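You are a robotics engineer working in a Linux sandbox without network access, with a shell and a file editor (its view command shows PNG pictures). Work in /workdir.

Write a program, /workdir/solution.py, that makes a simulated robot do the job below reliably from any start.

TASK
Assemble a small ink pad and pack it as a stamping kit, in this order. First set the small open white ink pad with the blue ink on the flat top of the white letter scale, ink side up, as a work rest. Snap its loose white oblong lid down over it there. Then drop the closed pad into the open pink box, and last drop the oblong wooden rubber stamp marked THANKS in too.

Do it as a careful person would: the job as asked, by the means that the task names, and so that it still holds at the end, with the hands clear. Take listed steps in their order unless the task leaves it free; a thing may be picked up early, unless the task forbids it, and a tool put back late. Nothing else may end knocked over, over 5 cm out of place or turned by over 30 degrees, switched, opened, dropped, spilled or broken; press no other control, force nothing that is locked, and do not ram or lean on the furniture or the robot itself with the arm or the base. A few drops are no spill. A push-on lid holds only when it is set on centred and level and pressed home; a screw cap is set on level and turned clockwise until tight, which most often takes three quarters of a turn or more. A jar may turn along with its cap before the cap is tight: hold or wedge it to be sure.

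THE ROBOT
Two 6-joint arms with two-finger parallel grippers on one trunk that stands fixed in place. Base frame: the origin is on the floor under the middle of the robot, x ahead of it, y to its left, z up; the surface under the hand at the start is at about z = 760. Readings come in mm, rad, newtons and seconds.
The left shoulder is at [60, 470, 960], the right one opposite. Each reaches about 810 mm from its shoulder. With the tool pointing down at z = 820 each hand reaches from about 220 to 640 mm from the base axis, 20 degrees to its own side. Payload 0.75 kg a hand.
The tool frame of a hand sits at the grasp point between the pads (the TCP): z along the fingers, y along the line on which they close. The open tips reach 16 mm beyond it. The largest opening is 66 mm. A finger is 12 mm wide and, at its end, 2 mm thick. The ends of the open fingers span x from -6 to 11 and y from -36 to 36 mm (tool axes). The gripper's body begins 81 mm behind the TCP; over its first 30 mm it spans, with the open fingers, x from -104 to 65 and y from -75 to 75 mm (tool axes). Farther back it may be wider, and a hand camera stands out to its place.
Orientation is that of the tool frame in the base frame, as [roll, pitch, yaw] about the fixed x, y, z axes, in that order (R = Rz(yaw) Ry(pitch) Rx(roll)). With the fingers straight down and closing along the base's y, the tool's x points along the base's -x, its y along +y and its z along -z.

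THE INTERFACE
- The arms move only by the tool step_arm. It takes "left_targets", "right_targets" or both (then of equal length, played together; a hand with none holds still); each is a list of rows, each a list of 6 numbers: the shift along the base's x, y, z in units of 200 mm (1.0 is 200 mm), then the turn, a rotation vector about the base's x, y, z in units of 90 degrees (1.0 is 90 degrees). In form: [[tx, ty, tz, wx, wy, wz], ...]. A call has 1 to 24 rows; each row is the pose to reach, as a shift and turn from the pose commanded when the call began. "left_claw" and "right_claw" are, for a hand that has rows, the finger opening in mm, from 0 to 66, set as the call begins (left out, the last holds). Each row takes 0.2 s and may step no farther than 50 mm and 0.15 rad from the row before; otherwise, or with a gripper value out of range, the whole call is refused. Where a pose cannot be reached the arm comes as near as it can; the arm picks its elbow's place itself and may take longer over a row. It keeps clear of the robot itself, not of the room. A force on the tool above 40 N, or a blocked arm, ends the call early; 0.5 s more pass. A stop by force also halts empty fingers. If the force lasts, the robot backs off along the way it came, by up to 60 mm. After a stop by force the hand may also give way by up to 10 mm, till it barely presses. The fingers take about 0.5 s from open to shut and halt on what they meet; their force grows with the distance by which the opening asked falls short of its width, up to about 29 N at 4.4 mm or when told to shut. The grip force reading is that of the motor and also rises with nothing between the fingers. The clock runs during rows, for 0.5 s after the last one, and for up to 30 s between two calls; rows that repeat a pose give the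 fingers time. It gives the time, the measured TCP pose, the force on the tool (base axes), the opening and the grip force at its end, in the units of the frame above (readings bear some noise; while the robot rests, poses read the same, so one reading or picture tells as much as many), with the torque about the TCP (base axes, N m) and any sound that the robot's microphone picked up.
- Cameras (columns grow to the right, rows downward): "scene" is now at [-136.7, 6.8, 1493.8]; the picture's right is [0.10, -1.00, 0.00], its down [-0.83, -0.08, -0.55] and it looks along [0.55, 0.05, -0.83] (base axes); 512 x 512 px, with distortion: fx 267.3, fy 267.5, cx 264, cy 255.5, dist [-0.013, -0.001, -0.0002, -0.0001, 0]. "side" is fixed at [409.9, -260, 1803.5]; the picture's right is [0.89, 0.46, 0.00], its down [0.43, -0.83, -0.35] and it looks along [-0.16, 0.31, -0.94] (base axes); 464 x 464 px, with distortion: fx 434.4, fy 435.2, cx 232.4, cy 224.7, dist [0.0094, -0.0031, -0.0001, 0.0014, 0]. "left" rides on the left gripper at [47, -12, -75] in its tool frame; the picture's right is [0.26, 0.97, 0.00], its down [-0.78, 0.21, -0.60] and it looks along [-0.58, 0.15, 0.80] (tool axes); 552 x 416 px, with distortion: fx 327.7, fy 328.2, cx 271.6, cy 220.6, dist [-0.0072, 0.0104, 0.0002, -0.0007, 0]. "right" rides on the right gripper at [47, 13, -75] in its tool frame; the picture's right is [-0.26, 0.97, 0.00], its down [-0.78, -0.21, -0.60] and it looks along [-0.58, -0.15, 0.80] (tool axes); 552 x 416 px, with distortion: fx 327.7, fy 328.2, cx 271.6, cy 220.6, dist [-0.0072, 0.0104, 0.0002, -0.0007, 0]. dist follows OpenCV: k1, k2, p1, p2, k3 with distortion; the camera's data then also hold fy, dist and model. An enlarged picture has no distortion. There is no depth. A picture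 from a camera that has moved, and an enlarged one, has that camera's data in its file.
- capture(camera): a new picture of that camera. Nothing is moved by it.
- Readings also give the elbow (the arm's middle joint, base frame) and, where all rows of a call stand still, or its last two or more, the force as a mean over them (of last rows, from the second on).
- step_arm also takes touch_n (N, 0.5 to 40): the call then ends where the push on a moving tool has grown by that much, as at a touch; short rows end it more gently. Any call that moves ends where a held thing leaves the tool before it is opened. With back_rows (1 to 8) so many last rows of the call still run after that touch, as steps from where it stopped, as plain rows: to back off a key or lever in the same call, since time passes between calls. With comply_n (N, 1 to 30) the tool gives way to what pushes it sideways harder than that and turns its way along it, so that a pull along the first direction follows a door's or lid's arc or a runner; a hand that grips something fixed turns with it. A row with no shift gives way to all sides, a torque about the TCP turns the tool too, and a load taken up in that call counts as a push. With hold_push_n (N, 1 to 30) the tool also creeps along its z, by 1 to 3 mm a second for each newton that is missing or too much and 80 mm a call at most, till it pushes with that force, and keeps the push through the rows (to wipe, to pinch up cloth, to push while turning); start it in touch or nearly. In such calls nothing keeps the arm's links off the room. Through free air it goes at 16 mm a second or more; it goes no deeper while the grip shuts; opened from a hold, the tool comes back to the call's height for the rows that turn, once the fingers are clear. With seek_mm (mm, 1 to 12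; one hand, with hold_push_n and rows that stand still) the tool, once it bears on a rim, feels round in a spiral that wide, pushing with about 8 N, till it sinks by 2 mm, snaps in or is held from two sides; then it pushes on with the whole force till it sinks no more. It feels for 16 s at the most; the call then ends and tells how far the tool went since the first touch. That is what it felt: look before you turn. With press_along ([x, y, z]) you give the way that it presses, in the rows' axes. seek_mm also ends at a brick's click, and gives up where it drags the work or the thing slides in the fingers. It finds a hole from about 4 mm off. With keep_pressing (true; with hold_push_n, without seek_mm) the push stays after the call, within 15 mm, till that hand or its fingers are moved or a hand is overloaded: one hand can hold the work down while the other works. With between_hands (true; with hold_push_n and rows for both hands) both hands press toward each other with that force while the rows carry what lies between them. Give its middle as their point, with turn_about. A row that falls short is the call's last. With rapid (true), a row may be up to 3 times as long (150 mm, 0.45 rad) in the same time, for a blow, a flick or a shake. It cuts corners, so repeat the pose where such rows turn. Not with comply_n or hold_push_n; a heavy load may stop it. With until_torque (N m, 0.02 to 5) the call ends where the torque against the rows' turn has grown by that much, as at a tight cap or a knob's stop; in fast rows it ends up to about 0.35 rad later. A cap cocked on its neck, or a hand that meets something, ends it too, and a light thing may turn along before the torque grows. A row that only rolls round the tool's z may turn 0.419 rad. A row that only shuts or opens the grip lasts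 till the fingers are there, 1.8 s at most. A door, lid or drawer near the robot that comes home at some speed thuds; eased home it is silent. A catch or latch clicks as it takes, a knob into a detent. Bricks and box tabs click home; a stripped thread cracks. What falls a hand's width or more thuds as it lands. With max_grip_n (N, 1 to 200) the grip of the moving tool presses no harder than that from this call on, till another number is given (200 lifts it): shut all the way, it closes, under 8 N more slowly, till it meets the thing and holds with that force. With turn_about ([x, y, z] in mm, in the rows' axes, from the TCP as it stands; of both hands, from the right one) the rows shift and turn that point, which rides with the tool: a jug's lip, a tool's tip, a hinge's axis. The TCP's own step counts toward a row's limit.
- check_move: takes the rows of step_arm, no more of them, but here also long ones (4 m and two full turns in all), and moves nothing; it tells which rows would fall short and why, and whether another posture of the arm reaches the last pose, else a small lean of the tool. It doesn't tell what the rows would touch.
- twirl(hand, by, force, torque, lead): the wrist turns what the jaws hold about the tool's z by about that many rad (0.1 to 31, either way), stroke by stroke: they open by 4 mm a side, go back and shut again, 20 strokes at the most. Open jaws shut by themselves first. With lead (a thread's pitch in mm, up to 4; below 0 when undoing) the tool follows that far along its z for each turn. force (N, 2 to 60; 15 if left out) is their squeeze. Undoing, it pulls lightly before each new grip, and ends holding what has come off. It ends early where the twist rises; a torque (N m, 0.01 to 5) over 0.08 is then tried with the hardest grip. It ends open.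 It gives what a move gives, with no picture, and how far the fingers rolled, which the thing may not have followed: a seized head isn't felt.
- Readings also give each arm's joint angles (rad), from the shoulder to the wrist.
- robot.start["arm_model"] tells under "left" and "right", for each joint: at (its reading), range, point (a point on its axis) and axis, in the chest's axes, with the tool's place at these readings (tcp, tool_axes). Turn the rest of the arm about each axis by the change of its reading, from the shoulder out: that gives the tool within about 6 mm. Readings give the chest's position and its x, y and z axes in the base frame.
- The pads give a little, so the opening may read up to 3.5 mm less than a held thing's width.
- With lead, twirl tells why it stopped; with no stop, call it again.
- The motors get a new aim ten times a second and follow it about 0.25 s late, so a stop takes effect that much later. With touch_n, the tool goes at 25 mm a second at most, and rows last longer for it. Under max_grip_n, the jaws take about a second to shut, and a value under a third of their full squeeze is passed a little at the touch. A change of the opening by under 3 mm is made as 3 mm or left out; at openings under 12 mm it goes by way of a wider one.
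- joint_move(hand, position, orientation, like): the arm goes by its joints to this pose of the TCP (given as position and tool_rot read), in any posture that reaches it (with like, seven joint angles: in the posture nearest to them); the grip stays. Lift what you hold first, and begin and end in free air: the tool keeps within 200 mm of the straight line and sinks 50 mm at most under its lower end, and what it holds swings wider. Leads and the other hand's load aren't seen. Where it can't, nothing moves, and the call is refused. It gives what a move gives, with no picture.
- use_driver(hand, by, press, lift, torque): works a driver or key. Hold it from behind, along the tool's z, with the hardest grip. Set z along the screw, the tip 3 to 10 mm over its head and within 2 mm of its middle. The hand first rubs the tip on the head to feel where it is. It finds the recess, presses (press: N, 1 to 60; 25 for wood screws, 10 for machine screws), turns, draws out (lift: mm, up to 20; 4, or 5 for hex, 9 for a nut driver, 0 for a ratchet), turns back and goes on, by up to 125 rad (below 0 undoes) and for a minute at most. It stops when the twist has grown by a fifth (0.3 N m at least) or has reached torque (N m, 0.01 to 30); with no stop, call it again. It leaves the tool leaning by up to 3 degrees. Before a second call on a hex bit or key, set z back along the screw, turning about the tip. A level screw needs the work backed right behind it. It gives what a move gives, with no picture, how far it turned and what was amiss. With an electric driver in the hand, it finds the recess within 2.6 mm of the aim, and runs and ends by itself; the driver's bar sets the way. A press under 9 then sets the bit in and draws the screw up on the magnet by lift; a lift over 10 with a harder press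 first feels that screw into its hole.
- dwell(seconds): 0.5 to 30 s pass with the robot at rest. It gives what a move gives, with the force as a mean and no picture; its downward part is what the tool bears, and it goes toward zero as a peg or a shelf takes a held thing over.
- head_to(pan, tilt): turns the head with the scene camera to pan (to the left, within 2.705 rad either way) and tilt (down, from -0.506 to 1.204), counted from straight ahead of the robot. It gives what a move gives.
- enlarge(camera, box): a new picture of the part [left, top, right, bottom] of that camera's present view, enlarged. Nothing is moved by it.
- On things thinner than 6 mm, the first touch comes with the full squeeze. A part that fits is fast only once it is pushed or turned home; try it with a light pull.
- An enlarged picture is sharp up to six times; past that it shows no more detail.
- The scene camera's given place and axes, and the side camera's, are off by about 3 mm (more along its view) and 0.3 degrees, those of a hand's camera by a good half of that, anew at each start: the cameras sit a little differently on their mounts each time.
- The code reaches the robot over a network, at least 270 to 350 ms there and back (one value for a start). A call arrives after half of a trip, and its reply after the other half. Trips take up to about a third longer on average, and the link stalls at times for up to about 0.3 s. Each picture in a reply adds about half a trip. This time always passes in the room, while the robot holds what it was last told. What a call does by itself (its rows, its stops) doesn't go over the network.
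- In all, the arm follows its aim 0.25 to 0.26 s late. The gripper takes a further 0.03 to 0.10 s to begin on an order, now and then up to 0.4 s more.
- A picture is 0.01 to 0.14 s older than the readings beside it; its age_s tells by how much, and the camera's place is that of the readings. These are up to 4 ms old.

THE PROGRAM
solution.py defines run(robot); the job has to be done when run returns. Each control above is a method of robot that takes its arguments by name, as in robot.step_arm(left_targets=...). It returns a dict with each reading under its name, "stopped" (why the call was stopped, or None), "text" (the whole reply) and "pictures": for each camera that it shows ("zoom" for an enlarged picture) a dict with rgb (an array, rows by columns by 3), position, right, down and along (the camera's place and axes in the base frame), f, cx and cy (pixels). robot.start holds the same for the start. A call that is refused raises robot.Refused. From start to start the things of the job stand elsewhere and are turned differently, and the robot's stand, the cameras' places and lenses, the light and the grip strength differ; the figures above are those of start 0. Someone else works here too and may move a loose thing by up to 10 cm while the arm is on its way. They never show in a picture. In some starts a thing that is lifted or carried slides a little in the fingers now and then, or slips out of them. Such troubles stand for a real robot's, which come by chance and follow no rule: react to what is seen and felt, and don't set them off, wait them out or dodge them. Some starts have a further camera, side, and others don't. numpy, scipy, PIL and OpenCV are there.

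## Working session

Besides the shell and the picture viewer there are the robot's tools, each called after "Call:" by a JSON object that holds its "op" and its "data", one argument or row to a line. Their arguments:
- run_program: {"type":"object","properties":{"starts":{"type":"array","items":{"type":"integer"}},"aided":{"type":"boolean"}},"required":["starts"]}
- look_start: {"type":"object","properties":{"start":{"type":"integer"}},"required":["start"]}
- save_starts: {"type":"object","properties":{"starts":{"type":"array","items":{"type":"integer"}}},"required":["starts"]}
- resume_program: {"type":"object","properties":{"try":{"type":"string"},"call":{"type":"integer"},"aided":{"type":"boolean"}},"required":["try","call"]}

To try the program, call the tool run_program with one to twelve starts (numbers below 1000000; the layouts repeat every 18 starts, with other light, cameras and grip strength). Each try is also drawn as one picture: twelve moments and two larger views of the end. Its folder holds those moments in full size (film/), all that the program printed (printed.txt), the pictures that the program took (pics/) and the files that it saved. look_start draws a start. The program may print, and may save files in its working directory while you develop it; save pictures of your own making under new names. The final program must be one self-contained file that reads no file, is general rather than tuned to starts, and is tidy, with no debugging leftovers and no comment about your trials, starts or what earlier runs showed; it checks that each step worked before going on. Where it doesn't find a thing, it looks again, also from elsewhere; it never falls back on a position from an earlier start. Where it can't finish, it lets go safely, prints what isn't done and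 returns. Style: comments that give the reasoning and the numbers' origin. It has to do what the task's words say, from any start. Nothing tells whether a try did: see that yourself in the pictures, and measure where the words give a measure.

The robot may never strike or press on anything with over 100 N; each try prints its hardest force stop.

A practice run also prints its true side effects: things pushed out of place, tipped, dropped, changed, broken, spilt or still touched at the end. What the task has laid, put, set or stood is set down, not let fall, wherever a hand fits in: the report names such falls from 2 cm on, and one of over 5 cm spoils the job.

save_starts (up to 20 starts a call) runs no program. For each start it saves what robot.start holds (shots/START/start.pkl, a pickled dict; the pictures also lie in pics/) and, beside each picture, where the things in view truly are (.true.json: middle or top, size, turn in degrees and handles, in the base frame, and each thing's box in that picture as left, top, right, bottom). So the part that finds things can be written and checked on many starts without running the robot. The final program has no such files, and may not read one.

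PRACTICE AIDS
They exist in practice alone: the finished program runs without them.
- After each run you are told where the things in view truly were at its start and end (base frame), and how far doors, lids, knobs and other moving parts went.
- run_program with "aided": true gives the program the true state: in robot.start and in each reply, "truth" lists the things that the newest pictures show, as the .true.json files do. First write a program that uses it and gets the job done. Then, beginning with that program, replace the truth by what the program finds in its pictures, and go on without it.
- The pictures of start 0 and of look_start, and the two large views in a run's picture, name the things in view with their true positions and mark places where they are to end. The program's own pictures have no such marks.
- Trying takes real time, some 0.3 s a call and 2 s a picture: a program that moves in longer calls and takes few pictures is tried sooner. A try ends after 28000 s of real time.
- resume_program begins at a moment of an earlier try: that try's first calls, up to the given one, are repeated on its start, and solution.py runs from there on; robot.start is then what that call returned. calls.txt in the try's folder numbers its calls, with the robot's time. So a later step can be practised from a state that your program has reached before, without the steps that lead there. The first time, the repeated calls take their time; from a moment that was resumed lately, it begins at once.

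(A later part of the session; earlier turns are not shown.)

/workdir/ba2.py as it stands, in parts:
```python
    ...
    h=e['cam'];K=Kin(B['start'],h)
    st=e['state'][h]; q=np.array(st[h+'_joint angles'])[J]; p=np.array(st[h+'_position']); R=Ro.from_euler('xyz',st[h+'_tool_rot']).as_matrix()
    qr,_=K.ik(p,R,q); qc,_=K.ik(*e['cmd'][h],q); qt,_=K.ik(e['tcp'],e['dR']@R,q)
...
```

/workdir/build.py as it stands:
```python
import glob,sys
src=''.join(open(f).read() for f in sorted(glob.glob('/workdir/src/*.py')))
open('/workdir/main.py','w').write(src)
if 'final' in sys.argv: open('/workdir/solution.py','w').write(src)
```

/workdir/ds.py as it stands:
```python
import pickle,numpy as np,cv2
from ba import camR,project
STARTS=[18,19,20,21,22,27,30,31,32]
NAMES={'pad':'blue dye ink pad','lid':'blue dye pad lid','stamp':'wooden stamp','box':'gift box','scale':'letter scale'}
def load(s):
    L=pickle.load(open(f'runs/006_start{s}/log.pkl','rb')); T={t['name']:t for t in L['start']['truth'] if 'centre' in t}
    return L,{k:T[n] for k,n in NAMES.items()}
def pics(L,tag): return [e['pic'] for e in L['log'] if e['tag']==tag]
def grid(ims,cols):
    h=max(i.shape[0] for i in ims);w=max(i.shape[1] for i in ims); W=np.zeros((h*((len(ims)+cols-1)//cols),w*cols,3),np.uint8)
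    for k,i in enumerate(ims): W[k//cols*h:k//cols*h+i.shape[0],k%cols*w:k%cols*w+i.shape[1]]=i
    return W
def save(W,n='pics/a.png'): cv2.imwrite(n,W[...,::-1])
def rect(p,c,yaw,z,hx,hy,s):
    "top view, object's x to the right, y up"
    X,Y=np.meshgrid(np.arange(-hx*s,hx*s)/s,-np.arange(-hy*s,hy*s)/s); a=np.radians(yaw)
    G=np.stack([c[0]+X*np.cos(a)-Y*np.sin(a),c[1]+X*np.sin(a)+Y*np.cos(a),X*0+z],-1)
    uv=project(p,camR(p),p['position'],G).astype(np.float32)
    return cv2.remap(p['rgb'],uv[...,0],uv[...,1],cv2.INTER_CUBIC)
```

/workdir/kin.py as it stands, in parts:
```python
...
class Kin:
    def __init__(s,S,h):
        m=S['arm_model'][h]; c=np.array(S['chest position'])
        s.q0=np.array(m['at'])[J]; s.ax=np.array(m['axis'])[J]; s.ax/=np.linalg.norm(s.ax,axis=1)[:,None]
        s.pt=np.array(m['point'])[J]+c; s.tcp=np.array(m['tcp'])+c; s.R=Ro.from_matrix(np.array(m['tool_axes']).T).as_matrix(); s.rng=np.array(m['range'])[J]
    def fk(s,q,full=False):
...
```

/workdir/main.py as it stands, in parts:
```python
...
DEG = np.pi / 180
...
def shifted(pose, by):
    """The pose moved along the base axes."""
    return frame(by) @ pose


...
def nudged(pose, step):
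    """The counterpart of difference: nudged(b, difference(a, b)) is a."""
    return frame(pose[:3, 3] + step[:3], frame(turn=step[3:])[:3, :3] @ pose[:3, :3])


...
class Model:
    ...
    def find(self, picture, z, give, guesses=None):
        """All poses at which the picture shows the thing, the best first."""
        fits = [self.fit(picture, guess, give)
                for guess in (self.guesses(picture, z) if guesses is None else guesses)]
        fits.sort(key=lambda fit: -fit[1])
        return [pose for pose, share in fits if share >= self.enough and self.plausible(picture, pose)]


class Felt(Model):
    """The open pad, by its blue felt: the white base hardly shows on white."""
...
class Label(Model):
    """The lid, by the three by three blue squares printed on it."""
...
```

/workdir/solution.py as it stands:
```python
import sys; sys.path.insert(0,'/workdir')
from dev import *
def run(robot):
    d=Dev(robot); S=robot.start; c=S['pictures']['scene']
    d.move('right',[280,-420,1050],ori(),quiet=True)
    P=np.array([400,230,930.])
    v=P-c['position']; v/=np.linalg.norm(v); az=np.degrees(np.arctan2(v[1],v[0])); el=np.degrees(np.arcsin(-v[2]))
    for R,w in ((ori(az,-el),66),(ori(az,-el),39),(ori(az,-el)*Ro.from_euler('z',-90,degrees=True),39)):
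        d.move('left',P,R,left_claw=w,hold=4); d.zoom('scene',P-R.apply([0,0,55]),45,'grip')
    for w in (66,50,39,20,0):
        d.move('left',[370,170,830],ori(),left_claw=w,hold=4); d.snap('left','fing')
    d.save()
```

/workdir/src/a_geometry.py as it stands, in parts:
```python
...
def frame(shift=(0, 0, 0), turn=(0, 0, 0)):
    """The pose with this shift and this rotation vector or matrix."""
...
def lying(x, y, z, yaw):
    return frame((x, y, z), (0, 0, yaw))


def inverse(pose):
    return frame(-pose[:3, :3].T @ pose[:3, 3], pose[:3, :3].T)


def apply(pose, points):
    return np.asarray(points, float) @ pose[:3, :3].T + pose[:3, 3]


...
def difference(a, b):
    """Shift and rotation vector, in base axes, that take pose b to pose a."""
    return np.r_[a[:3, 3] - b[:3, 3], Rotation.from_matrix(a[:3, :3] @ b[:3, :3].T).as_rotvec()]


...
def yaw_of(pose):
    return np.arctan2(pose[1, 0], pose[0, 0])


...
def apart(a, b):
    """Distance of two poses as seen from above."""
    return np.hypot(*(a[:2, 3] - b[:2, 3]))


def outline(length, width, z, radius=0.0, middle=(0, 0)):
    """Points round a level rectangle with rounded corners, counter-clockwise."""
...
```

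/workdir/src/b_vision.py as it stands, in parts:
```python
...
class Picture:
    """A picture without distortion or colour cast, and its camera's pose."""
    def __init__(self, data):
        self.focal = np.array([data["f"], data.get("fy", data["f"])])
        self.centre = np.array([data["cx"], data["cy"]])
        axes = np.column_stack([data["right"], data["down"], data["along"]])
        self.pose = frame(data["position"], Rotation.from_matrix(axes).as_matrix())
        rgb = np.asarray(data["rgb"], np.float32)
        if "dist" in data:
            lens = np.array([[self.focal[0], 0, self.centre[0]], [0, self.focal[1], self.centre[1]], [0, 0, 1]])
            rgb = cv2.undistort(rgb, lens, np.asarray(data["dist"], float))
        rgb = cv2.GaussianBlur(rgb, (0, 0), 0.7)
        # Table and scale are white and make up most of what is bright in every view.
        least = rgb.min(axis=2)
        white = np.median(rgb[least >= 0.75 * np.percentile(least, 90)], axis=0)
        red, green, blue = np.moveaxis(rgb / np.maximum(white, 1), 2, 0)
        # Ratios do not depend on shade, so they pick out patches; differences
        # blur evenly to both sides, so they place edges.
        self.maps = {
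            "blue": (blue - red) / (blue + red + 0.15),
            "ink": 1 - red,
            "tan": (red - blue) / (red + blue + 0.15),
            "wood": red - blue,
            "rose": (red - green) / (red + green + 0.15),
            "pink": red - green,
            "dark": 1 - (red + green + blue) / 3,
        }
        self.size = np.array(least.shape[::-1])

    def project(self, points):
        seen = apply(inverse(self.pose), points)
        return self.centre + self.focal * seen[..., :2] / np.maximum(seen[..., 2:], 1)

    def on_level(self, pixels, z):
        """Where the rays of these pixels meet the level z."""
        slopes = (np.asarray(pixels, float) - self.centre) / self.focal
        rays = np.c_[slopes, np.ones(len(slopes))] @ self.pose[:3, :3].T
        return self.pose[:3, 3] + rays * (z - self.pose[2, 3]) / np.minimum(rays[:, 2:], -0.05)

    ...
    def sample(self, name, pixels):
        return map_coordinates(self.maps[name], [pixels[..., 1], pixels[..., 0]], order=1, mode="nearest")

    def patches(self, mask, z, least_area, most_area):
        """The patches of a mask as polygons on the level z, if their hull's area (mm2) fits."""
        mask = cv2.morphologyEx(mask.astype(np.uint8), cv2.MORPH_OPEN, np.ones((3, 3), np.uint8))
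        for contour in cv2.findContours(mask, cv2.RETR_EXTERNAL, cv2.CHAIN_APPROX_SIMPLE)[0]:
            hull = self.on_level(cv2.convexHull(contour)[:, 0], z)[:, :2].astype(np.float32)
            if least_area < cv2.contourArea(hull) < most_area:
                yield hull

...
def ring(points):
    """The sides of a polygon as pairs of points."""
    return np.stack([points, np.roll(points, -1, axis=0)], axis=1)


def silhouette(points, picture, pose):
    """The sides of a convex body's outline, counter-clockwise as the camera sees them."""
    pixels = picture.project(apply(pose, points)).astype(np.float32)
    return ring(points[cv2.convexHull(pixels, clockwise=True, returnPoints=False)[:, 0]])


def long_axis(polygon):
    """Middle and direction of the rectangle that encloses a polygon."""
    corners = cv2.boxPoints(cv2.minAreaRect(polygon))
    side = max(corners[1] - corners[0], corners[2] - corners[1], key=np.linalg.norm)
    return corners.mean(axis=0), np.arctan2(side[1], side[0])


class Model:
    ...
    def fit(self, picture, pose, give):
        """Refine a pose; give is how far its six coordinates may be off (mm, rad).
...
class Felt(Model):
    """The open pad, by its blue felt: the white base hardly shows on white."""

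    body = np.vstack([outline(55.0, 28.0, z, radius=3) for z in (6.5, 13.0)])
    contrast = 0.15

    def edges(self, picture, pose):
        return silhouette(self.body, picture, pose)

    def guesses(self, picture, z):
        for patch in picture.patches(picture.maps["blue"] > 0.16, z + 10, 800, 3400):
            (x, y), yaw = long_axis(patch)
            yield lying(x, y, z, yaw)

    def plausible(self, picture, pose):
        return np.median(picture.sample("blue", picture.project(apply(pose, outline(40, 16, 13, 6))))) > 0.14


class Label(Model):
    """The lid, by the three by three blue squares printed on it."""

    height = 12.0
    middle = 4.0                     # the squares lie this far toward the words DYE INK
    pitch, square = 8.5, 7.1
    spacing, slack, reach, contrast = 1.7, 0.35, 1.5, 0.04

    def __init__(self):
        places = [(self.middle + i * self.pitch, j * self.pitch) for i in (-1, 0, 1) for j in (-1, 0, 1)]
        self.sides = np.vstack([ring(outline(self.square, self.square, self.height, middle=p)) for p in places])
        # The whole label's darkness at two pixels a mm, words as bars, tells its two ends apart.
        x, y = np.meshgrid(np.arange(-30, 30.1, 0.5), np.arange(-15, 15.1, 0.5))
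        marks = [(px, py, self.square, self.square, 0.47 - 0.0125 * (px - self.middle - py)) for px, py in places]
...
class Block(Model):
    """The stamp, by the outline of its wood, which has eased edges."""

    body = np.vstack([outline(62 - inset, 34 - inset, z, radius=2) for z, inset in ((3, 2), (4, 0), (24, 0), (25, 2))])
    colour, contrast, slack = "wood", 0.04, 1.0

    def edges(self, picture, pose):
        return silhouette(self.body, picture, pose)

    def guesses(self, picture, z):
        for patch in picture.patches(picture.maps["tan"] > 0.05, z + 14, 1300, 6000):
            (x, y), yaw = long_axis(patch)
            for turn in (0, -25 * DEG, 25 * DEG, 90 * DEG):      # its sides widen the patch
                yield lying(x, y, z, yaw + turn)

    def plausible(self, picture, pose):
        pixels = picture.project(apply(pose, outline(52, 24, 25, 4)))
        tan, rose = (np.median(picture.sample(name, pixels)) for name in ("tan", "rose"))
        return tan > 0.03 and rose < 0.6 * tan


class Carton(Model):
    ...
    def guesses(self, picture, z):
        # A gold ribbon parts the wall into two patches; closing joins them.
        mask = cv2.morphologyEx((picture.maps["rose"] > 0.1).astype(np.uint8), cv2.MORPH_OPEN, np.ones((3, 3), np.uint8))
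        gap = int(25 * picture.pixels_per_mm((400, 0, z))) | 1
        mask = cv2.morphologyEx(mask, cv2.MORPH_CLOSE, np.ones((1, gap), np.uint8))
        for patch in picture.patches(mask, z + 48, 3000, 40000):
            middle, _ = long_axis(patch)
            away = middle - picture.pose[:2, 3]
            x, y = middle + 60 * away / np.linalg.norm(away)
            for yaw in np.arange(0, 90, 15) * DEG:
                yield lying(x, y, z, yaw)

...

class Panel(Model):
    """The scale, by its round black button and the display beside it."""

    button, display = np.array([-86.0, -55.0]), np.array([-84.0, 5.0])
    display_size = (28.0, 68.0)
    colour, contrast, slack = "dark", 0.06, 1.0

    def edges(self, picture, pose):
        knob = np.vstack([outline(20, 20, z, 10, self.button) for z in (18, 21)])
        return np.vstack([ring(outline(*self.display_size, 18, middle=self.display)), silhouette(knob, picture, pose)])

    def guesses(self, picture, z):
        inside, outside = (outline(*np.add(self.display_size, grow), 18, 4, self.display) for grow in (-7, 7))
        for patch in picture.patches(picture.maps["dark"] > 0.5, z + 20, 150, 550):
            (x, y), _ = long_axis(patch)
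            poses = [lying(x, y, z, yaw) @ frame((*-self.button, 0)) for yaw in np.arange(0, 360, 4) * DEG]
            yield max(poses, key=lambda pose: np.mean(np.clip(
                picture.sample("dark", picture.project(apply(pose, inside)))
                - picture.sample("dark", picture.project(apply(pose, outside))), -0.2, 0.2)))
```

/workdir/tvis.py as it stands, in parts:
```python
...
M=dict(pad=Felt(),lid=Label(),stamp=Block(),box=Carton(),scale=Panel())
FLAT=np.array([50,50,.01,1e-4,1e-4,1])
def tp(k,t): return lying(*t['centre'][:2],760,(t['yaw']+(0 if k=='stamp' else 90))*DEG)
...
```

View /workdir/pics/a.png

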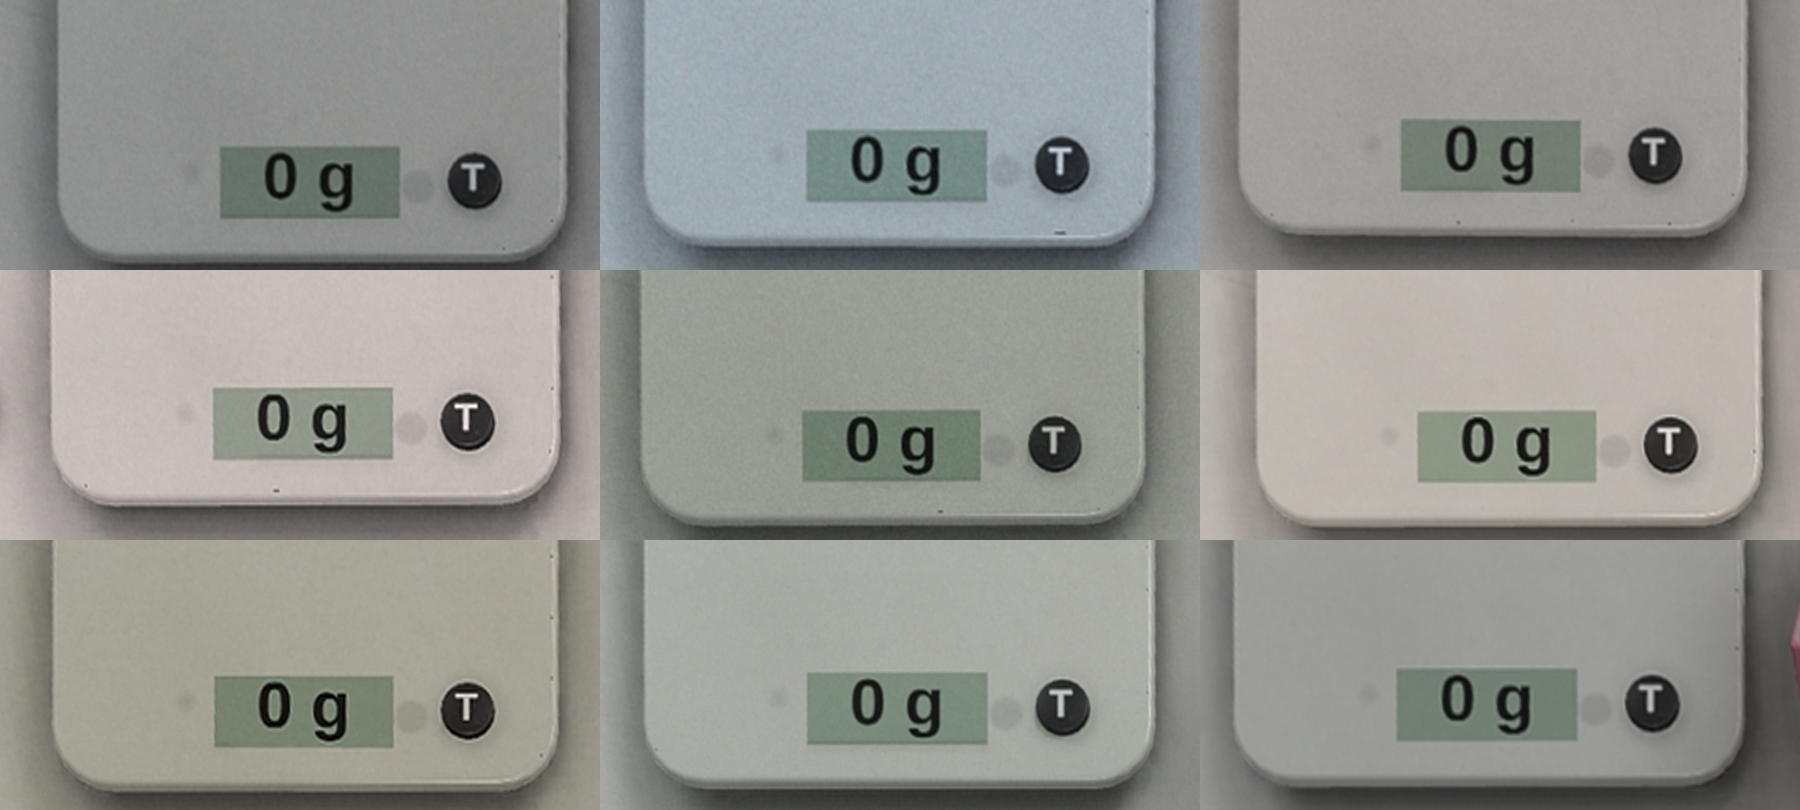

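```bash
cd /workdir && python3 - <<'E'
s=open('src/b_vision.py').read()
s=s.replace("outline(55.0, 28.0, z, radius=3) for z in (6.5, 13.0)","outline(54.8, 27.9, z, radius=3) for z in (6.9, 13.0)")
s=s.replace("pitch, square = 8.5, 7.1","pitch, square = 8.45, 7.05")
s=s.replace("outline(62 - inset, 34 - inset, z, radius=2) for z, inset in ((3, 2), (4, 0), (24, 0), (25, 2))","outline(61.2 - inset, 33.5 - inset, z, radius=2)\n                      for z, inset in ((4.2, 3), (5.7, 0), (23.5, 0), (25, 3))")
i=s.index("class Panel")
s=s[:i]+'''class Panel(Model):
    """The scale, by its green display and the round black button beside it."""

    display = outline(24, 60, 18, middle=(-86, 0))
    button = np.vstack([outline(17.5, 17.5, z, 8.7, middle=(-86, -55)) for z in (18, 20)])
    colour, contrast, slack = "dark", 0.06, 1.0

    def edges(self, picture, pose):
        return np.vstack([ring(self.display), silhouette(self.button, picture, pose)])

    def guesses(self, picture, z):
        for patch in picture.patches(picture.maps["green"] > 0.02, z + 18, 800, 2200):
            (x, y), yaw = long_axis(patch)
            for turn in (-90 * DEG, 90 * DEG):
                yield lying(x, y, z, yaw + turn) @ frame((86, 0, 0))

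    def plausible(self, picture, pose):
        return np.median(picture.sample("dark", picture.project(apply(pose, outline(13, 13, 20, 6, (-86, -55)))))) > 0.4


class Fingers(Model):
    """The fingertips in the tool's frame, as a hand camera sees them against the table."""

    # The outer edge, the tip and the far inner edge; y counts from the gripping face.
    rim = np.array([(11.8, 8.9, -1.0), (8.5, 0.4, 16.4), (-1.6, 0.2, 15.8), (-10.9, 2.6, -11.0)])
    colour, contrast, spacing, slack, reach, enough = "dark", 0.25, 1.0, 0.3, 8.0, 0.8

    def __init__(self, opening):
        one = self.rim + (0, opening / 2, 0)
        self.sides = np.vstack([ring(one)[:3], ring(one[::-1] * (1, -1, 1))[:3]])

    def edges(self, picture, pose):
        return self.sides
'''
s=s.replace('''            "dark": 1 - (red''','''            "green": (green - np.maximum(red, blue)) / (green + 0.1),
            "dark": 1 - (red''')
open('src/b_vision.py','w').write(s)
E
python3 build.py; cat > t2.py <<'E'
from tvis import *
for s in STARTS:
    L,T=load(s); out=[]; Ps=[Picture(p) for p in pics(L,'tile')]
    for k,m in M.items():
        t0=time.time(); f=[]
        for P in Ps:
            for g in m.guesses(P,760):
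                p,sh=m.fit(P,g,FLAT); f.append((p,sh,m.plausible(P,p)))
        good=[x[1] for x in f if x[2] and apart(x[0],tp(k,T[k]))<15]; bad=[(round(x[1],2),x[0][:2,3].round()) for x in f if x[2] and apart(x[0],tp(k,T[k]))>=15 and x[1]>.45]
        out.append(f"{k} {max(good+[0]):.2f} {len(f)} {time.time()-t0:.1f}s {sorted(bad,key=lambda b:-b[0])[:1] or ''}")
    print(s,' | '.join(out))
E
export OMP_NUM_THREADS=1; python3 tvis.py > o1.txt & python3 t2.py; wait; cat o1.txt
```

```text
18 pad 1.00 1 0.0s  | lid 0.78 7 0.9s  | stamp 1.00 64 0.9s  | box 0.99 42 1.1s  | scale 0.93 8 0.2s [(np.float64(0.64), array([696., 194.]))]
19 pad 1.00 1 0.0s  | lid 0.81 10 1.4s  | stamp 0.90 60 1.0s  | box 0.96 42 1.0s  | scale 0.93 6 0.1s 
20 pad 1.00 1 0.0s  | lid 0.76 8 1.1s  | stamp 1.00 48 0.8s  | box 0.80 42 1.0s  | scale 0.94 10 0.2s [(np.float64(0.63), array([704., 202.]))]
21 pad 1.00 2 0.0s  | lid 0.78 6 0.6s  | stamp 1.00 20 0.3s  | box 1.00 42 0.9s  | scale 0.93 4 0.1s 
22 pad 1.00 1 0.0s  | lid 0.74 11 1.3s  | stamp 1.00 52 0.7s  | box 0.81 36 0.9s  | scale 0.93 10 0.2s [(np.float64(0.66), array([687., 162.]))]
27 pad 1.00 5 0.1s [(np.float64(0.46), array([ 688., -210.]))] | lid 0.82 8 0.9s  | stamp 1.00 56 0.8s  | box 1.00 42 1.0s  | scale 0.93 8 0.2s [(np.float64(0.65), array([691., 197.]))]
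30 pad 1.00 2 0.0s  | lid 0.75 7 0.9s  | stamp 1.00 56 0.9s  | box 0.86 42 1.2s  | scale 0.93 14 0.3s [(np.float64(0.65), array([692., 156.]))]
31 pad 1.00 6 0.1s [(np.float64(0.46), array([ 695., -212.]))] | lid 0.81 8 1.0s  | stamp 0.00 52 0.8s  | box 0.93 42 0.9s  | scale 0.93 12 0.2s [(np.float64(0.64), array([861., 265.]))]
32 pad 1.00 4 0.1s  | lid 0.79 5 0.7s  | stamp 1.00 24 0.3s  | box 0.88 36 0.8s  | scale 0.92 6 0.1s 
18 pad  -6.0  -4.1  -0.3 1.00 1 0.0s | lid  -4.7  -3.1  -0.2 0.95 1 0.2s | stamp  -3.2  -4.0   0.1 1.00 1 0.2s | box  -2.4  -3.4  -0.0 0.99 1 0.5s | scale  -4.7  -3.2  -0.0 0.99 1 0.0s
19 pad   1.2   1.1  -0.2 1.00 1 0.0s | lid   0.8   0.4  -0.3 0.90 1 0.2s | stamp   1.1  -1.3  -0.5 1.00 1 0.3s | box 306.4  25.0 -17.9 0.28 1 0.2s | scale   0.8   0.9  -0.2 0.96 1 0.0s
20 pad   4.7   3.1  -0.3 1.00 1 0.0s | lid   2.2   3.0  -0.3 0.97 1 0.2s | stamp   1.0   5.3   0.2 1.00 1 0.1s | box   2.9   4.6  -0.3 0.85 1 0.6s | scale   4.2   2.4  -0.5 0.99 1 0.0s
21 pad   3.9  -1.2   0.0 1.00 1 0.0s | lid   5.4  -0.3   0.2 1.00 1 0.3s | stamp   7.1  -1.0   0.4 1.00 1 0.2s | box   7.3  -0.4   0.0 1.00 1 0.6s | scale   4.9  -0.7   0.1 0.97 1 0.0s
22 pad  -5.3   1.5   0.5 1.00 1 0.0s | lid  -4.8   4.7   0.2 1.00 1 0.1s | stamp  -2.9   9.2   0.7 1.00 1 0.3s | box  -1.3   6.9  -0.1 0.79 1 0.4s | scale  -2.5   3.3  -0.0 1.00 1 0.0s
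27 pad  -5.2  -3.1   0.4 1.00 1 0.0s | lid  -4.8  -0.7   0.1 0.95 1 0.2s | stamp  -2.3   1.7   0.1 1.00 1 0.2s | box  -0.9  -0.2   0.6 1.00 1 0.2s | scale  -2.8  -2.1  -0.0 0.96 1 0.0s
30 pad  -2.1  -2.5   0.2 1.00 1 0.0s | lid  -3.3  -0.7  -0.4 0.94 1 0.2s | stamp  -2.3   1.9  -0.7 1.00 1 0.3s | box  -0.7  -0.7  -0.2 0.85 1 0.5s | scale  -1.2  -1.4  -0.2 0.97 1 0.0s
31 pad  -0.4   1.5   0.5 1.00 1 0.0s | lid  -0.2   1.0   0.1 1.00 1 0.1s | stamp 180.8 100.6  86.3 0.45 1 0.2s | box   0.9  -0.0   0.1 0.94 1 0.2s | scale  -0.1   0.9  -0.1 1.00 1 0.0s
32 pad   0.7   5.2  -0.3 1.00 1 0.0s | lid   1.2   4.8   0.8 0.87 1 0.4s | stamp   2.4   4.2  -0.2 1.00 1 0.2s | box   2.3   3.6   0.9 0.86 1 0.3s | scale   1.2   4.4  -0.0 0.95 1 0.0s
```

```bash
cd /workdir && python3 - <<'E'
s=open('src/b_vision.py').read()
s=s.replace('''picture.patches(picture.maps["tan"] > 0.05, z + 14, 1300, 6000)''','''picture.patches(picture.maps["wood"] > 0.08, z + 14, 1300, 6000)''')
old=s[s.index("        for patch in picture.patches(mask, z + 48"):s.index("    def plausible(self, picture, pose):\n        \"\"\"Unlike")]
new='''        for patch in picture.patches(mask, z, 3000, 90000):
            # The walls' feet are the patch's near side; pink cards may join it behind.
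            rays = patch - picture.pose[:2, 3]
            distance = np.linalg.norm(rays, axis=1)
            near = np.c_[patch, np.full(len(patch), z)][distance < distance.min() + 110]
            for yaw in np.arange(0, 90, 15) * DEG:
                pose = lying(*picture.pose[:2, 3], z, yaw)
                low, high = (extreme(apply(inverse(pose), near), axis=0)[:2] for extreme in (np.min, np.max))
                yield pose @ frame((*np.where(low > 0, low + 65, np.where(high < 0, high - 65, (low + high) / 2)), 0))

'''
s=s.replace(old,new)
s=s.replace('''        for contour in cv2.findContours(mask, cv2.RETR_EXTERNAL, cv2.CHAIN_APPROX_SIMPLE)[0]:
            hull = self.on_level(cv2.convexHull(contour)[:, 0], z)[:, :2].astype(np.float32)
            if least_area < cv2.contourArea(hull) < most_area:
                yield hull''','''        for contour in cv2.findContours(mask, cv2.RETR_EXTERNAL, cv2.CHAIN_APPROX_NONE)[0]:
            polygon = self.on_level(contour[:, 0], z)[:, :2].astype(np.float32)
            if least_area < cv2.contourArea(cv2.convexHull(polygon)) < most_area:
                yield polygon''')
open('src/b_vision.py','w').write(s)
E
python3 build.py; cat > t3.py <<'E'
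from tvis import *
def toolpose(st,h): return frame(st[h+'_position'],Rotation.from_euler('xyz',st[h+'_tool_rot']).as_matrix())
def mount(L,h): return inverse(toolpose(L['start'],h))@Picture(L['start']['pictures'][h]).pose
FREE=np.array([50,50,50,.1,.1,1])
for s in STARTS:
    L,T=load(s); out=[]
    for k,h,tag,ft in(('pad','left','zpad','hpad'),('lid','left','zlid','hpad'),('stamp','right','zstamp','hstamp')):
        e=[e for e in L['log'] if e['tag']==ft][-1]; P=Picture(e['pic']); m0=mount(L,h); P.pose=m0
        f,fs=Fingers(e['state'][h][h+'_gripper_width']).fit(P,np.eye(4),np.array([5,5,5,.003,.003,.003])); m1=inverse(f)@m0
        e=[e for e in L['log'] if e['tag']==tag][-1]; P=Picture(e['pic']); read=P.pose@inverse(m0); P.pose=read@m1; m=M[k]
        p,sh=sorted([m.fit(P,g,FREE) for g in m.guesses(P,760)],key=lambda a:-a[1])[0]
        t=tp(k,T[k]); 
        if np.cos(yaw_of(t)-yaw_of(p))<0: t=t@frame(turn=(0,0,np.pi))
        d=difference(t@inverse(p)@read,read)
        out.append(f"{k} f{fs:.2f} {sh:.2f} {d[:3]} {d[3:]/DEG}")
    print(s,' | '.join(out))
E
export OMP_NUM_THREADS=1; (python3 tvis.py | grep -E "^(19|31)"; python3 t2.py | cut -d'|' -f3,4)> o1.txt & python3 t3.py; wait; cat o1.txt
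```

```text
18 pad f1.00 1.00 [ 0.6 -0.1 -0.9] [-2.  -1.4  2.8] | lid f1.00 1.00 [-1.6 -1.4 -1.2] [-2.5  0.9  0.5] | stamp f1.00 1.00 [-1.1  2.  -1. ] [ 2.8  0.  -1.4]
19 pad f1.00 1.00 [ 0.2  0.5 -1.3] [ 1.8 -0.1 -4.6] | lid f1.00 1.00 [ 1.8  0.8 -3. ] [ 1.7 -1.4 -3.5] | stamp f0.66 1.00 [-0.7 -0.1 -1.3] [-0.1 -0.2  5. ]
20 pad f0.97 1.00 [-0.1 -4.2  0.3] [-1. -1.  4.] | lid f0.97 1.00 [-2.3 -5.5  2. ] [-1.2 -0.9  4. ] | stamp f1.00 1.00 [-0.9  7.5 -0.1] [ 0.6 -2.2  1.5]
21 pad f1.00 0.96 [-0.5 -1.9 -0.9] [ 0.5 -1.1 -3.3] | lid f1.00 1.00 [-0.1 -3.1 -1.7] [ 0.7 -1.7 -2.2] | stamp f1.00 1.00 [ 1.7 -0.2 -2.7] [-0.6 -3.9  5.1]
22 pad f1.00 1.00 [ 1.   2.7 -1.8] [2.2 0.9 1.7] | lid f1.00 1.00 [ 0.3  6.6 -3.7] [ 2.6 -0.3  3.3] | stamp f0.84 1.00 [ 1.6 -2.9 -2. ] [-0.7  0.2  3.4]
27 pad f0.90 1.00 [ 0.2  0.2 -0.9] [-0.7  0.1  1.9] | lid f0.90 1.00 [-0.3  0.3 -0.8] [-0.5  0.6  1.5] | stamp f0.94 1.00 [-1.1 -3.2 -1.3] [1.9 0.8 1.7]
30 pad f1.00 0.95 [ 1.6 -3.  -1.3] [ 3.2 -3.4 -5.9] | lid f1.00 1.00 [-1.2 -6.4 -2.4] [ 3.1 -5.4 -0.1] | stamp f1.00 1.00 [-1.9  1.2 -1.4] [ 1.6 -1.2  0.7]
31 pad f0.95 1.00 [ 0.7 -3.9 -0.7] [-0.4 -1.9 -1.4] | lid f0.95 1.00 [-0.6 -5.5 -0.4] [-0.9 -1.9 -0.4] | stamp f0.44 1.00 [  4.3  -6.  -14.4] [-1.1 -1.5  3.7]
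32 pad f0.92 1.00 [-1.2 -0.7 -0.5] [-0.9 -1.3  1.4] | lid f0.92 1.00 [-0.3 -3.3 -1.1] [-0.8 -0.8  0.6] | stamp f1.00 1.00 [-1.7 -4.8 -1.1] [2.8 2.  0.2]
19 pad   1.2   1.1  -0.2 1.00 1 0.0s | lid   0.8   0.4  -0.3 0.90 1 0.2s | stamp   1.1  -1.3  -0.5 1.00 1 0.2s | box   1.8  -0.1  -0.3 0.88 1 0.3s | scale   0.8   0.9  -0.2 0.96 1 0.0s
31 pad  -0.4   1.5   0.5 1.00 1 0.0s | lid  -0.2   1.0   0.1 1.00 1 0.1s | stamp   0.4   0.5  -0.2 1.00 1 0.3s | box   0.9  -0.0   0.1 0.94 1 0.1s | scale  -0.1   0.9  -0.1 1.00 1 0.0s
 stamp 1.00 40 0.5s  | box 0.99 42 0.8s  
 stamp 0.90 32 0.5s  | box 0.96 42 0.8s  
 stamp 1.00 32 0.4s  | box 0.80 42 0.8s  
 stamp 1.00 12 0.2s  | box 1.00 42 0.8s  
 stamp 1.00 44 0.6s  | box 0.81 42 0.8s  
 stamp 1.00 44 0.6s  | box 1.00 42 0.7s  
 stamp 1.00 40 0.5s  | box 0.86 42 0.8s  
 stamp 1.00 40 0.5s  | box 0.93 42 0.7s  
 stamp 1.00 12 0.2s  | box 0.88 36 0.7s  
```

```bash
cd /workdir
cat > src/c_arm.py <<'E'


# ---------------------------------------------------------------------------
# Moving: the joints are soft and stick, and their readings are off. Each arm
# learns how far it trails its orders and, from its camera, where it truly is.
# ---------------------------------------------------------------------------

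class Setback(Exception):
    """A step did not work; the robot looks again and retries."""


def photograph(robot, camera, view=None, points=None):
    """A new picture, enlarged round the points if given; view is a whole one with the camera's present pose."""
    if points is None:
        return Picture(robot.capture(camera=camera)["pictures"][camera])
    pixels = view.project(points)
    low, high = pixels.min(axis=0), pixels.max(axis=0)
    half = view.size / 2 * np.clip(np.max((high - low) / view.size), 1 / 6, 1)       # sharp up to six times
    middle = np.clip((low + high) / 2, half, view.size - half)
    box = [int(round(edge)) for edge in np.r_[middle - half, middle + half]]
    return Picture(robot.enlarge(camera=camera, box=box)["pictures"]["zoom"])


class Arm:
    JOINTS = [0, 1, 3, 4, 5, 6]      # the third of the seven readings is a dummy
    ROW_MM, ROW_RAD = 25.0, 0.08     # leaves room in a row for taking up the friction

    def __init__(self, robot, side):
        self.robot, self.side = robot, side
        model = robot.start["arm_model"][side]
        chest = frame(robot.start["chest position"], np.transpose(robot.start["chest axes"]))
        self.model_joints = np.array(model["at"])[self.JOINTS]
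        self.model_tool = chest @ frame(model["tcp"], Rotation.from_matrix(np.transpose(model["tool_axes"])).as_matrix())
        self.limits = np.array(model["range"])[self.JOINTS].T
        self.pivots = apply(chest, np.array(model["point"])[self.JOINTS])
        self.axes = np.array(model["axis"])[self.JOINTS] @ chest[:3, :3].T
        self.axes /= np.linalg.norm(self.axes, axis=1)[:, None]
        self.shoulder = self.pivots[1]
        self.error = np.zeros(6)                 # true tool pose less the one read, as last seen
        self.trail = np.zeros((2, 6))            # learnt part of the lag, for joints going down and up
        self.way = np.ones(6, int)               # 1 where a joint last went up, else 0
        self.note(robot.start)
        self.order = self.joints                 # the joint angles last ordered
        self.view = Picture(robot.start["pictures"][side])
        self.mount = inverse(self.read) @ self.view.pose
        self.mount_checked = False
        self.held, self.grip = None, None        # the thing in the hand, and its pose in the tool's frame

    def note(self, reply):
        value = lambda name: np.array(reply[f"{self.side}_{name}"], float)
        self.reply = reply
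        self.read = frame(value("position"), Rotation.from_euler("xyz", value("tool_rot")).as_matrix())
        self.joints = self.solve(self.read, value("joint angles")[self.JOINTS])      # finer than their readings
        self.opening = float(value("gripper_width"))

    @property
    def pose(self):
        return nudged(self.read, self.error)

    def forward(self, joints):
        """The tool's pose as it would be read at these joint angles, and its Jacobian."""
        moved, axes, pivots = np.eye(4), [], []
        for axis, pivot, angle in zip(self.axes, self.pivots, joints - self.model_joints):
            axes.append(moved[:3, :3] @ axis)
            pivots.append(apply(moved, pivot))
            turn = cv2.Rodrigues(axis * angle)[0]
            moved = moved @ frame(pivot - turn @ pivot, turn)
        pose = moved @ self.model_tool
        return pose, np.c_[np.cross(axes, pose[:3, 3] - pivots), axes].T

    def solve(self, read, joints):
        """The joint angles near the given ones at which this pose is read, or None."""
        weights = np.repeat([1, 200], 3)         # the hand is 200 mm long
        for _ in range(40):
            pose, jacobian = self.forward(joints)
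            miss = weights * difference(read, pose)
            if np.abs(miss).max() < 0.01:
                return joints
            slopes = weights[:, None] * jacobian
            step = np.linalg.solve(slopes.T @ slopes + np.eye(6), slopes.T @ miss)
            joints = joints + step * min(1, 0.4 / np.abs(step).max())
        return None

    def posture(self, pose):
        """Joint angles for a true pose, elbow up and fingers down; None if out of range."""
        read = nudged(pose, -self.error)
        waist = -np.arctan2(*(read[:2, 3] - self.shoulder[:2])[::-1])
        joints = np.array([waist, 0.5, 1.5, 0, 1.15, 0])
        for _ in range(2):                       # the last joint's angle is found apart: it may be half a turn away
            rest = self.forward(joints)[0][:3, :3].T @ read[:3, :3]
            joints[5] -= np.arctan2(rest[1, 0], rest[0, 0])
        joints = self.solve(read, joints)
        if joints is None:
            return None
        joints[5] = (joints[5] + np.pi) % (2 * np.pi) - np.pi
        return joints if np.all((joints > self.limits[0] + 0.04) & (joints < self.limits[1] - 0.04)) else None

    def stretch(self, pose):
        """Distance from the shoulder to the wrist, which lies 200 mm behind the TCP."""
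        return np.linalg.norm(apply(pose, (0, 0, -200)) - self.shoulder)

    def path(self, goal, row_mm=ROW_MM):
        """Joint angles along a straight line; the tool turns as the joints would, so none passes its limit."""
        end = self.posture(goal)
        if end is None:
            raise Setback(f"the {self.side} hand cannot reach {goal[:3, 3].round()}")
        start, line = self.read[:3, 3], nudged(goal, -self.error)[:3, 3] - self.read[:3, 3]
        count = int(max(np.linalg.norm(line) / row_mm, np.abs(end - self.joints).sum() / 1.3 / self.ROW_RAD)) + 1
        path = []
        for part in np.arange(1, count + 1) / count:
            between = self.joints + part * (end - self.joints)
            exact = self.solve(frame(start + part * line, self.forward(between)[0][:3, :3]), between)
            path.append(between if exact is None else exact)
        return path

    def lag(self, joints):
        """Reading less order: the shoulder and elbow sag, and every joint trails by its friction (rad)."""
        reach = np.hypot(*(self.forward(joints)[0][:2, 3] - self.shoulder[:2]))
        sag = np.array([0, 0.052 * reach, 5, 0, 0, 0]) / 1000
        friction = np.array([1.5, 6 + 0.025 * reach, 4, 2, 2, 2]) / 1000
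        return sag + friction * (1 - 2 * self.way) + self.trail[self.way, np.arange(6)]

    def send(self, orders, **options):
        """Order these joint angles, one after the other, as rows of step_arm."""
        while orders:
            start = self.forward(self.order)[0]
            rows = [difference(self.forward(order)[0], start) / np.repeat([200, np.pi / 2], 3) for order in orders[:22]]
            self.order, orders = orders[len(rows) - 1], orders[len(rows):]
            self.note(self.robot.step_arm(**{f"{self.side}_targets": [row.tolist() for row in rows]}, **options))
            if self.reply["stopped"]:
                self.order = self.joints - self.lag(self.joints)
                raise Setback(f"the {self.side} hand stopped: {self.reply['stopped']}")

    def move(self, goal, within=3.0, row_mm=ROW_MM, learn=True):
        """Go straight to a true pose, then correct until the tool is within so many mm of it."""
        for _ in range(4):
            orders, last = [], self.joints
            for joints in self.path(goal, row_mm):
                self.way = np.where(np.abs(joints - last) > 0.001, joints > last, self.way).astype(int)
                orders.append(joints - self.lag(joints))
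                last = joints
            self.send(orders + orders[-1:])
            if not learn:
                return
            self.trail[self.way, np.arange(6)] += np.clip(0.8 * (self.joints - last), -0.01, 0.01)
            self.trail = np.clip(self.trail, -0.02, 0.02)
            if np.linalg.norm(difference(goal, self.pose)[:3]) < within:
                return

    def jump(self, goal):
        """Go by joint_move, in free air. Unlike step_arm it orders a known pose."""
        order = self.posture(goal)
        pose = self.forward(order)[0]
        self.note(self.robot.joint_move(hand=self.side, position=pose[:3, 3].tolist(), like=np.insert(order, 2, 0).tolist(),
                                        orientation=Rotation.from_matrix(pose[:3, :3]).as_euler("xyz").tolist()))
        self.order = order

    def fingers(self, opening):
        self.send([self.order] * 3, **{f"{self.side}_claw": float(opening)})

    def picture(self, points=None):
        self.view.pose = self.pose @ self.mount
        picture = photograph(self.robot, self.side, self.view, points)
        picture.pose = self.view.pose
        return picture

    def check_mount(self):
        """The camera sits some mm off its given place; the fingertips in its picture tell by how much."""
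        if not self.mount_checked:
            fits = Fingers(self.opening).find(self.picture(), None, np.repeat([5, 0.003], 3), [self.pose])
            if fits:
                self.mount, self.mount_checked = inverse(fits[0]) @ self.pose @ self.mount, True
E
python3 build.py
cat > solution.py <<'E'
import sys; sys.path.insert(0,'/workdir')
from main import *
import pickle
np.set_printoptions(linewidth=200,suppress=True,precision=2)
DOWN=frame(turn=(0,np.pi,0))
FREE=np.array([50,50,50,.1,.1,1])
def tool(p,yaw,pitch=0): return lying(*p,yaw)@frame(turn=(0,-pitch,0))@DOWN@frame((-3.5,0,-16))
def run(robot):
    T={t['name']:t for t in robot.start['truth'] if 'centre' in t}
    a=Arm(robot,'left'); b=Arm(robot,'right'); LOG=[]
    send=a.send
    def logged(orders,**k):
        send(orders,**k); LOG.append((a.order,a.joints,a.reply['left_wrist_force'],a.reply['left_wrist_torque'],a.reply.get('left_mean force'),a.way.copy()))
    a.send=logged
    def truth(n):
        o=robot.capture(camera='left'); t=[t for t in o['truth'] if t['name']==n and 'centre' in t]
        return t[0] if t else None
    def look(m,pose,z):
        P=a.picture(apply(pose,outline(110,70,8))); f=m.find(P,z,FREE,[pose]) or m.find(P,z,FREE); p=f[0]
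        known=lying(*p[:2,3],z,yaw_of(p)); a.error=difference(known@inverse(p)@a.pose,a.read)
        print('look',known[:3,3],round(yaw_of(known)/DEG,2),'err',a.error[:3],a.error[3:]/DEG); return known
    def mv(g,**k):
        n=len(LOG); a.move(g,**k); d=difference(a.pose,g); print('  move',len(LOG)-n,d[:3],d[3:]/DEG,a.reply['left_wrist_force'])
    b.jump(tool((280,-420,1030),0)); a.jump(tool((280,420,1030),0))
    print(list(robot.capture(camera='left').keys()))
    t=T['blue dye ink pad']; yaw=((t['yaw']+90+90)%180-90)*DEG; pad=lying(*t['centre'][:2],760,yaw)
    mv(tool(apply(pad,(-15,0,70)),yaw)); a.check_mount(); print(a.mount_checked)
    pad=look(Felt(),pad,760); yaw=yaw_of(pad); yaw=(yaw+np.pi/2)%np.pi-np.pi/2
    mv(tool(apply(pad,(0,0,20)),yaw),within=1.5); pad=look(Felt(),pad,760); yaw=(yaw_of(pad)+np.pi/2)%np.pi-np.pi/2
    for z in (8,4,2,0,-2,-4): mv(tool(apply(pad,(0,0,z)),yaw),within=9,learn=z>3)
    mv(tool(apply(pad,(0,0,1)),yaw),learn=False)
    a.fingers(0); print('grip',a.opening,a.reply['left_finger_force'])
    mv(shifted(a.pose,(0,0,45)))
    P=a.picture(apply(a.pose,outline(100,70,6))); held=Felt().find(P,0,FREE,[shifted(pad,(0,0,45))])[0]; grip=inverse(a.pose)@held; print(grip,truth('blue dye ink pad'))
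    s=T['letter scale']['centre']; spot=lying(s[0]+18,s[1],778,-42*DEG)
    if np.cos(yaw_of(held)-yaw)<0: grip=grip@frame(turn=(0,0,np.pi))
    mv(shifted(spot,(0,0,25))@inverse(grip))
    for z in (8,4,2,0,-2,-4): mv(shifted(spot,(0,0,z))@inverse(grip),within=9,learn=z>3)
    a.fingers(60); mv(shifted(a.pose,(0,0,25))); pad=look(Felt(),spot,778); print(truth('blue dye ink pad'))
    # repeatability: come back to the same pose from different sides
    home=tool(apply(pad,(0,0,20)),-42*DEG)
    for off,turn in(((60,0,30),0),((-60,0,30),0),((0,60,30),.5),((0,-60,30),-.5),((70,-130,40),.7)):
        mv(shifted(home,off)@frame(turn=(0,0,turn)),within=9); mv(home,within=1)
        p=Felt().find(a.picture(apply(pad,outline(110,70,8))),0,FREE,[pad])[0]; d=difference(p,pad); print('REP',d[:3],d[3:]/DEG)
    mv(shifted(home,(0,0,40)))
    t=T['blue dye pad lid']; lid=lying(*t['centre'][:2],760,0); e0=a.error.copy()
    mv(tool(apply(lid,(-15,0,70)),0,12*DEG)); lid=look(Label(),lid,760); yaw=(yaw_of(lid)+np.pi/2)%np.pi-np.pi/2
    mv(tool(apply(lid,(0,0,20)),yaw,12*DEG),within=1.5); lid=look(Label(),lid,760); yaw=(yaw_of(lid)+np.pi/2)%np.pi-np.pi/2
    for z in (8,4): mv(tool(apply(lid,(0,0,z)),yaw,12*DEG),within=9)
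    a.fingers(0); print('grip',a.opening,a.reply['left_finger_force'])
    mv(shifted(a.pose,(0,0,55)))
    held=Label().find(a.picture(apply(a.pose,outline(100,70,6))),0,FREE,[shifted(lid,(0,0,55))])[0]; grip=inverse(a.pose)@held; print(grip,truth('blue dye pad lid'))
    if np.cos(yaw_of(held)-yaw)<0: grip=grip@frame(turn=(0,0,np.pi))
    a.error=e0
    mv(shifted(pad,(0,0,35))@inverse(grip))
    mv(shifted(pad,(0,0,18))@inverse(grip),within=1); print(truth('blue dye pad lid'))
    pickle.dump(dict(LOG=LOG,order=a.order,error=a.error,trail=a.trail,way=a.way,grip=grip,pad=pad,mount=a.mount,start=robot.start),open('state.pkl','wb'))
E
```

```text
(no output)
```

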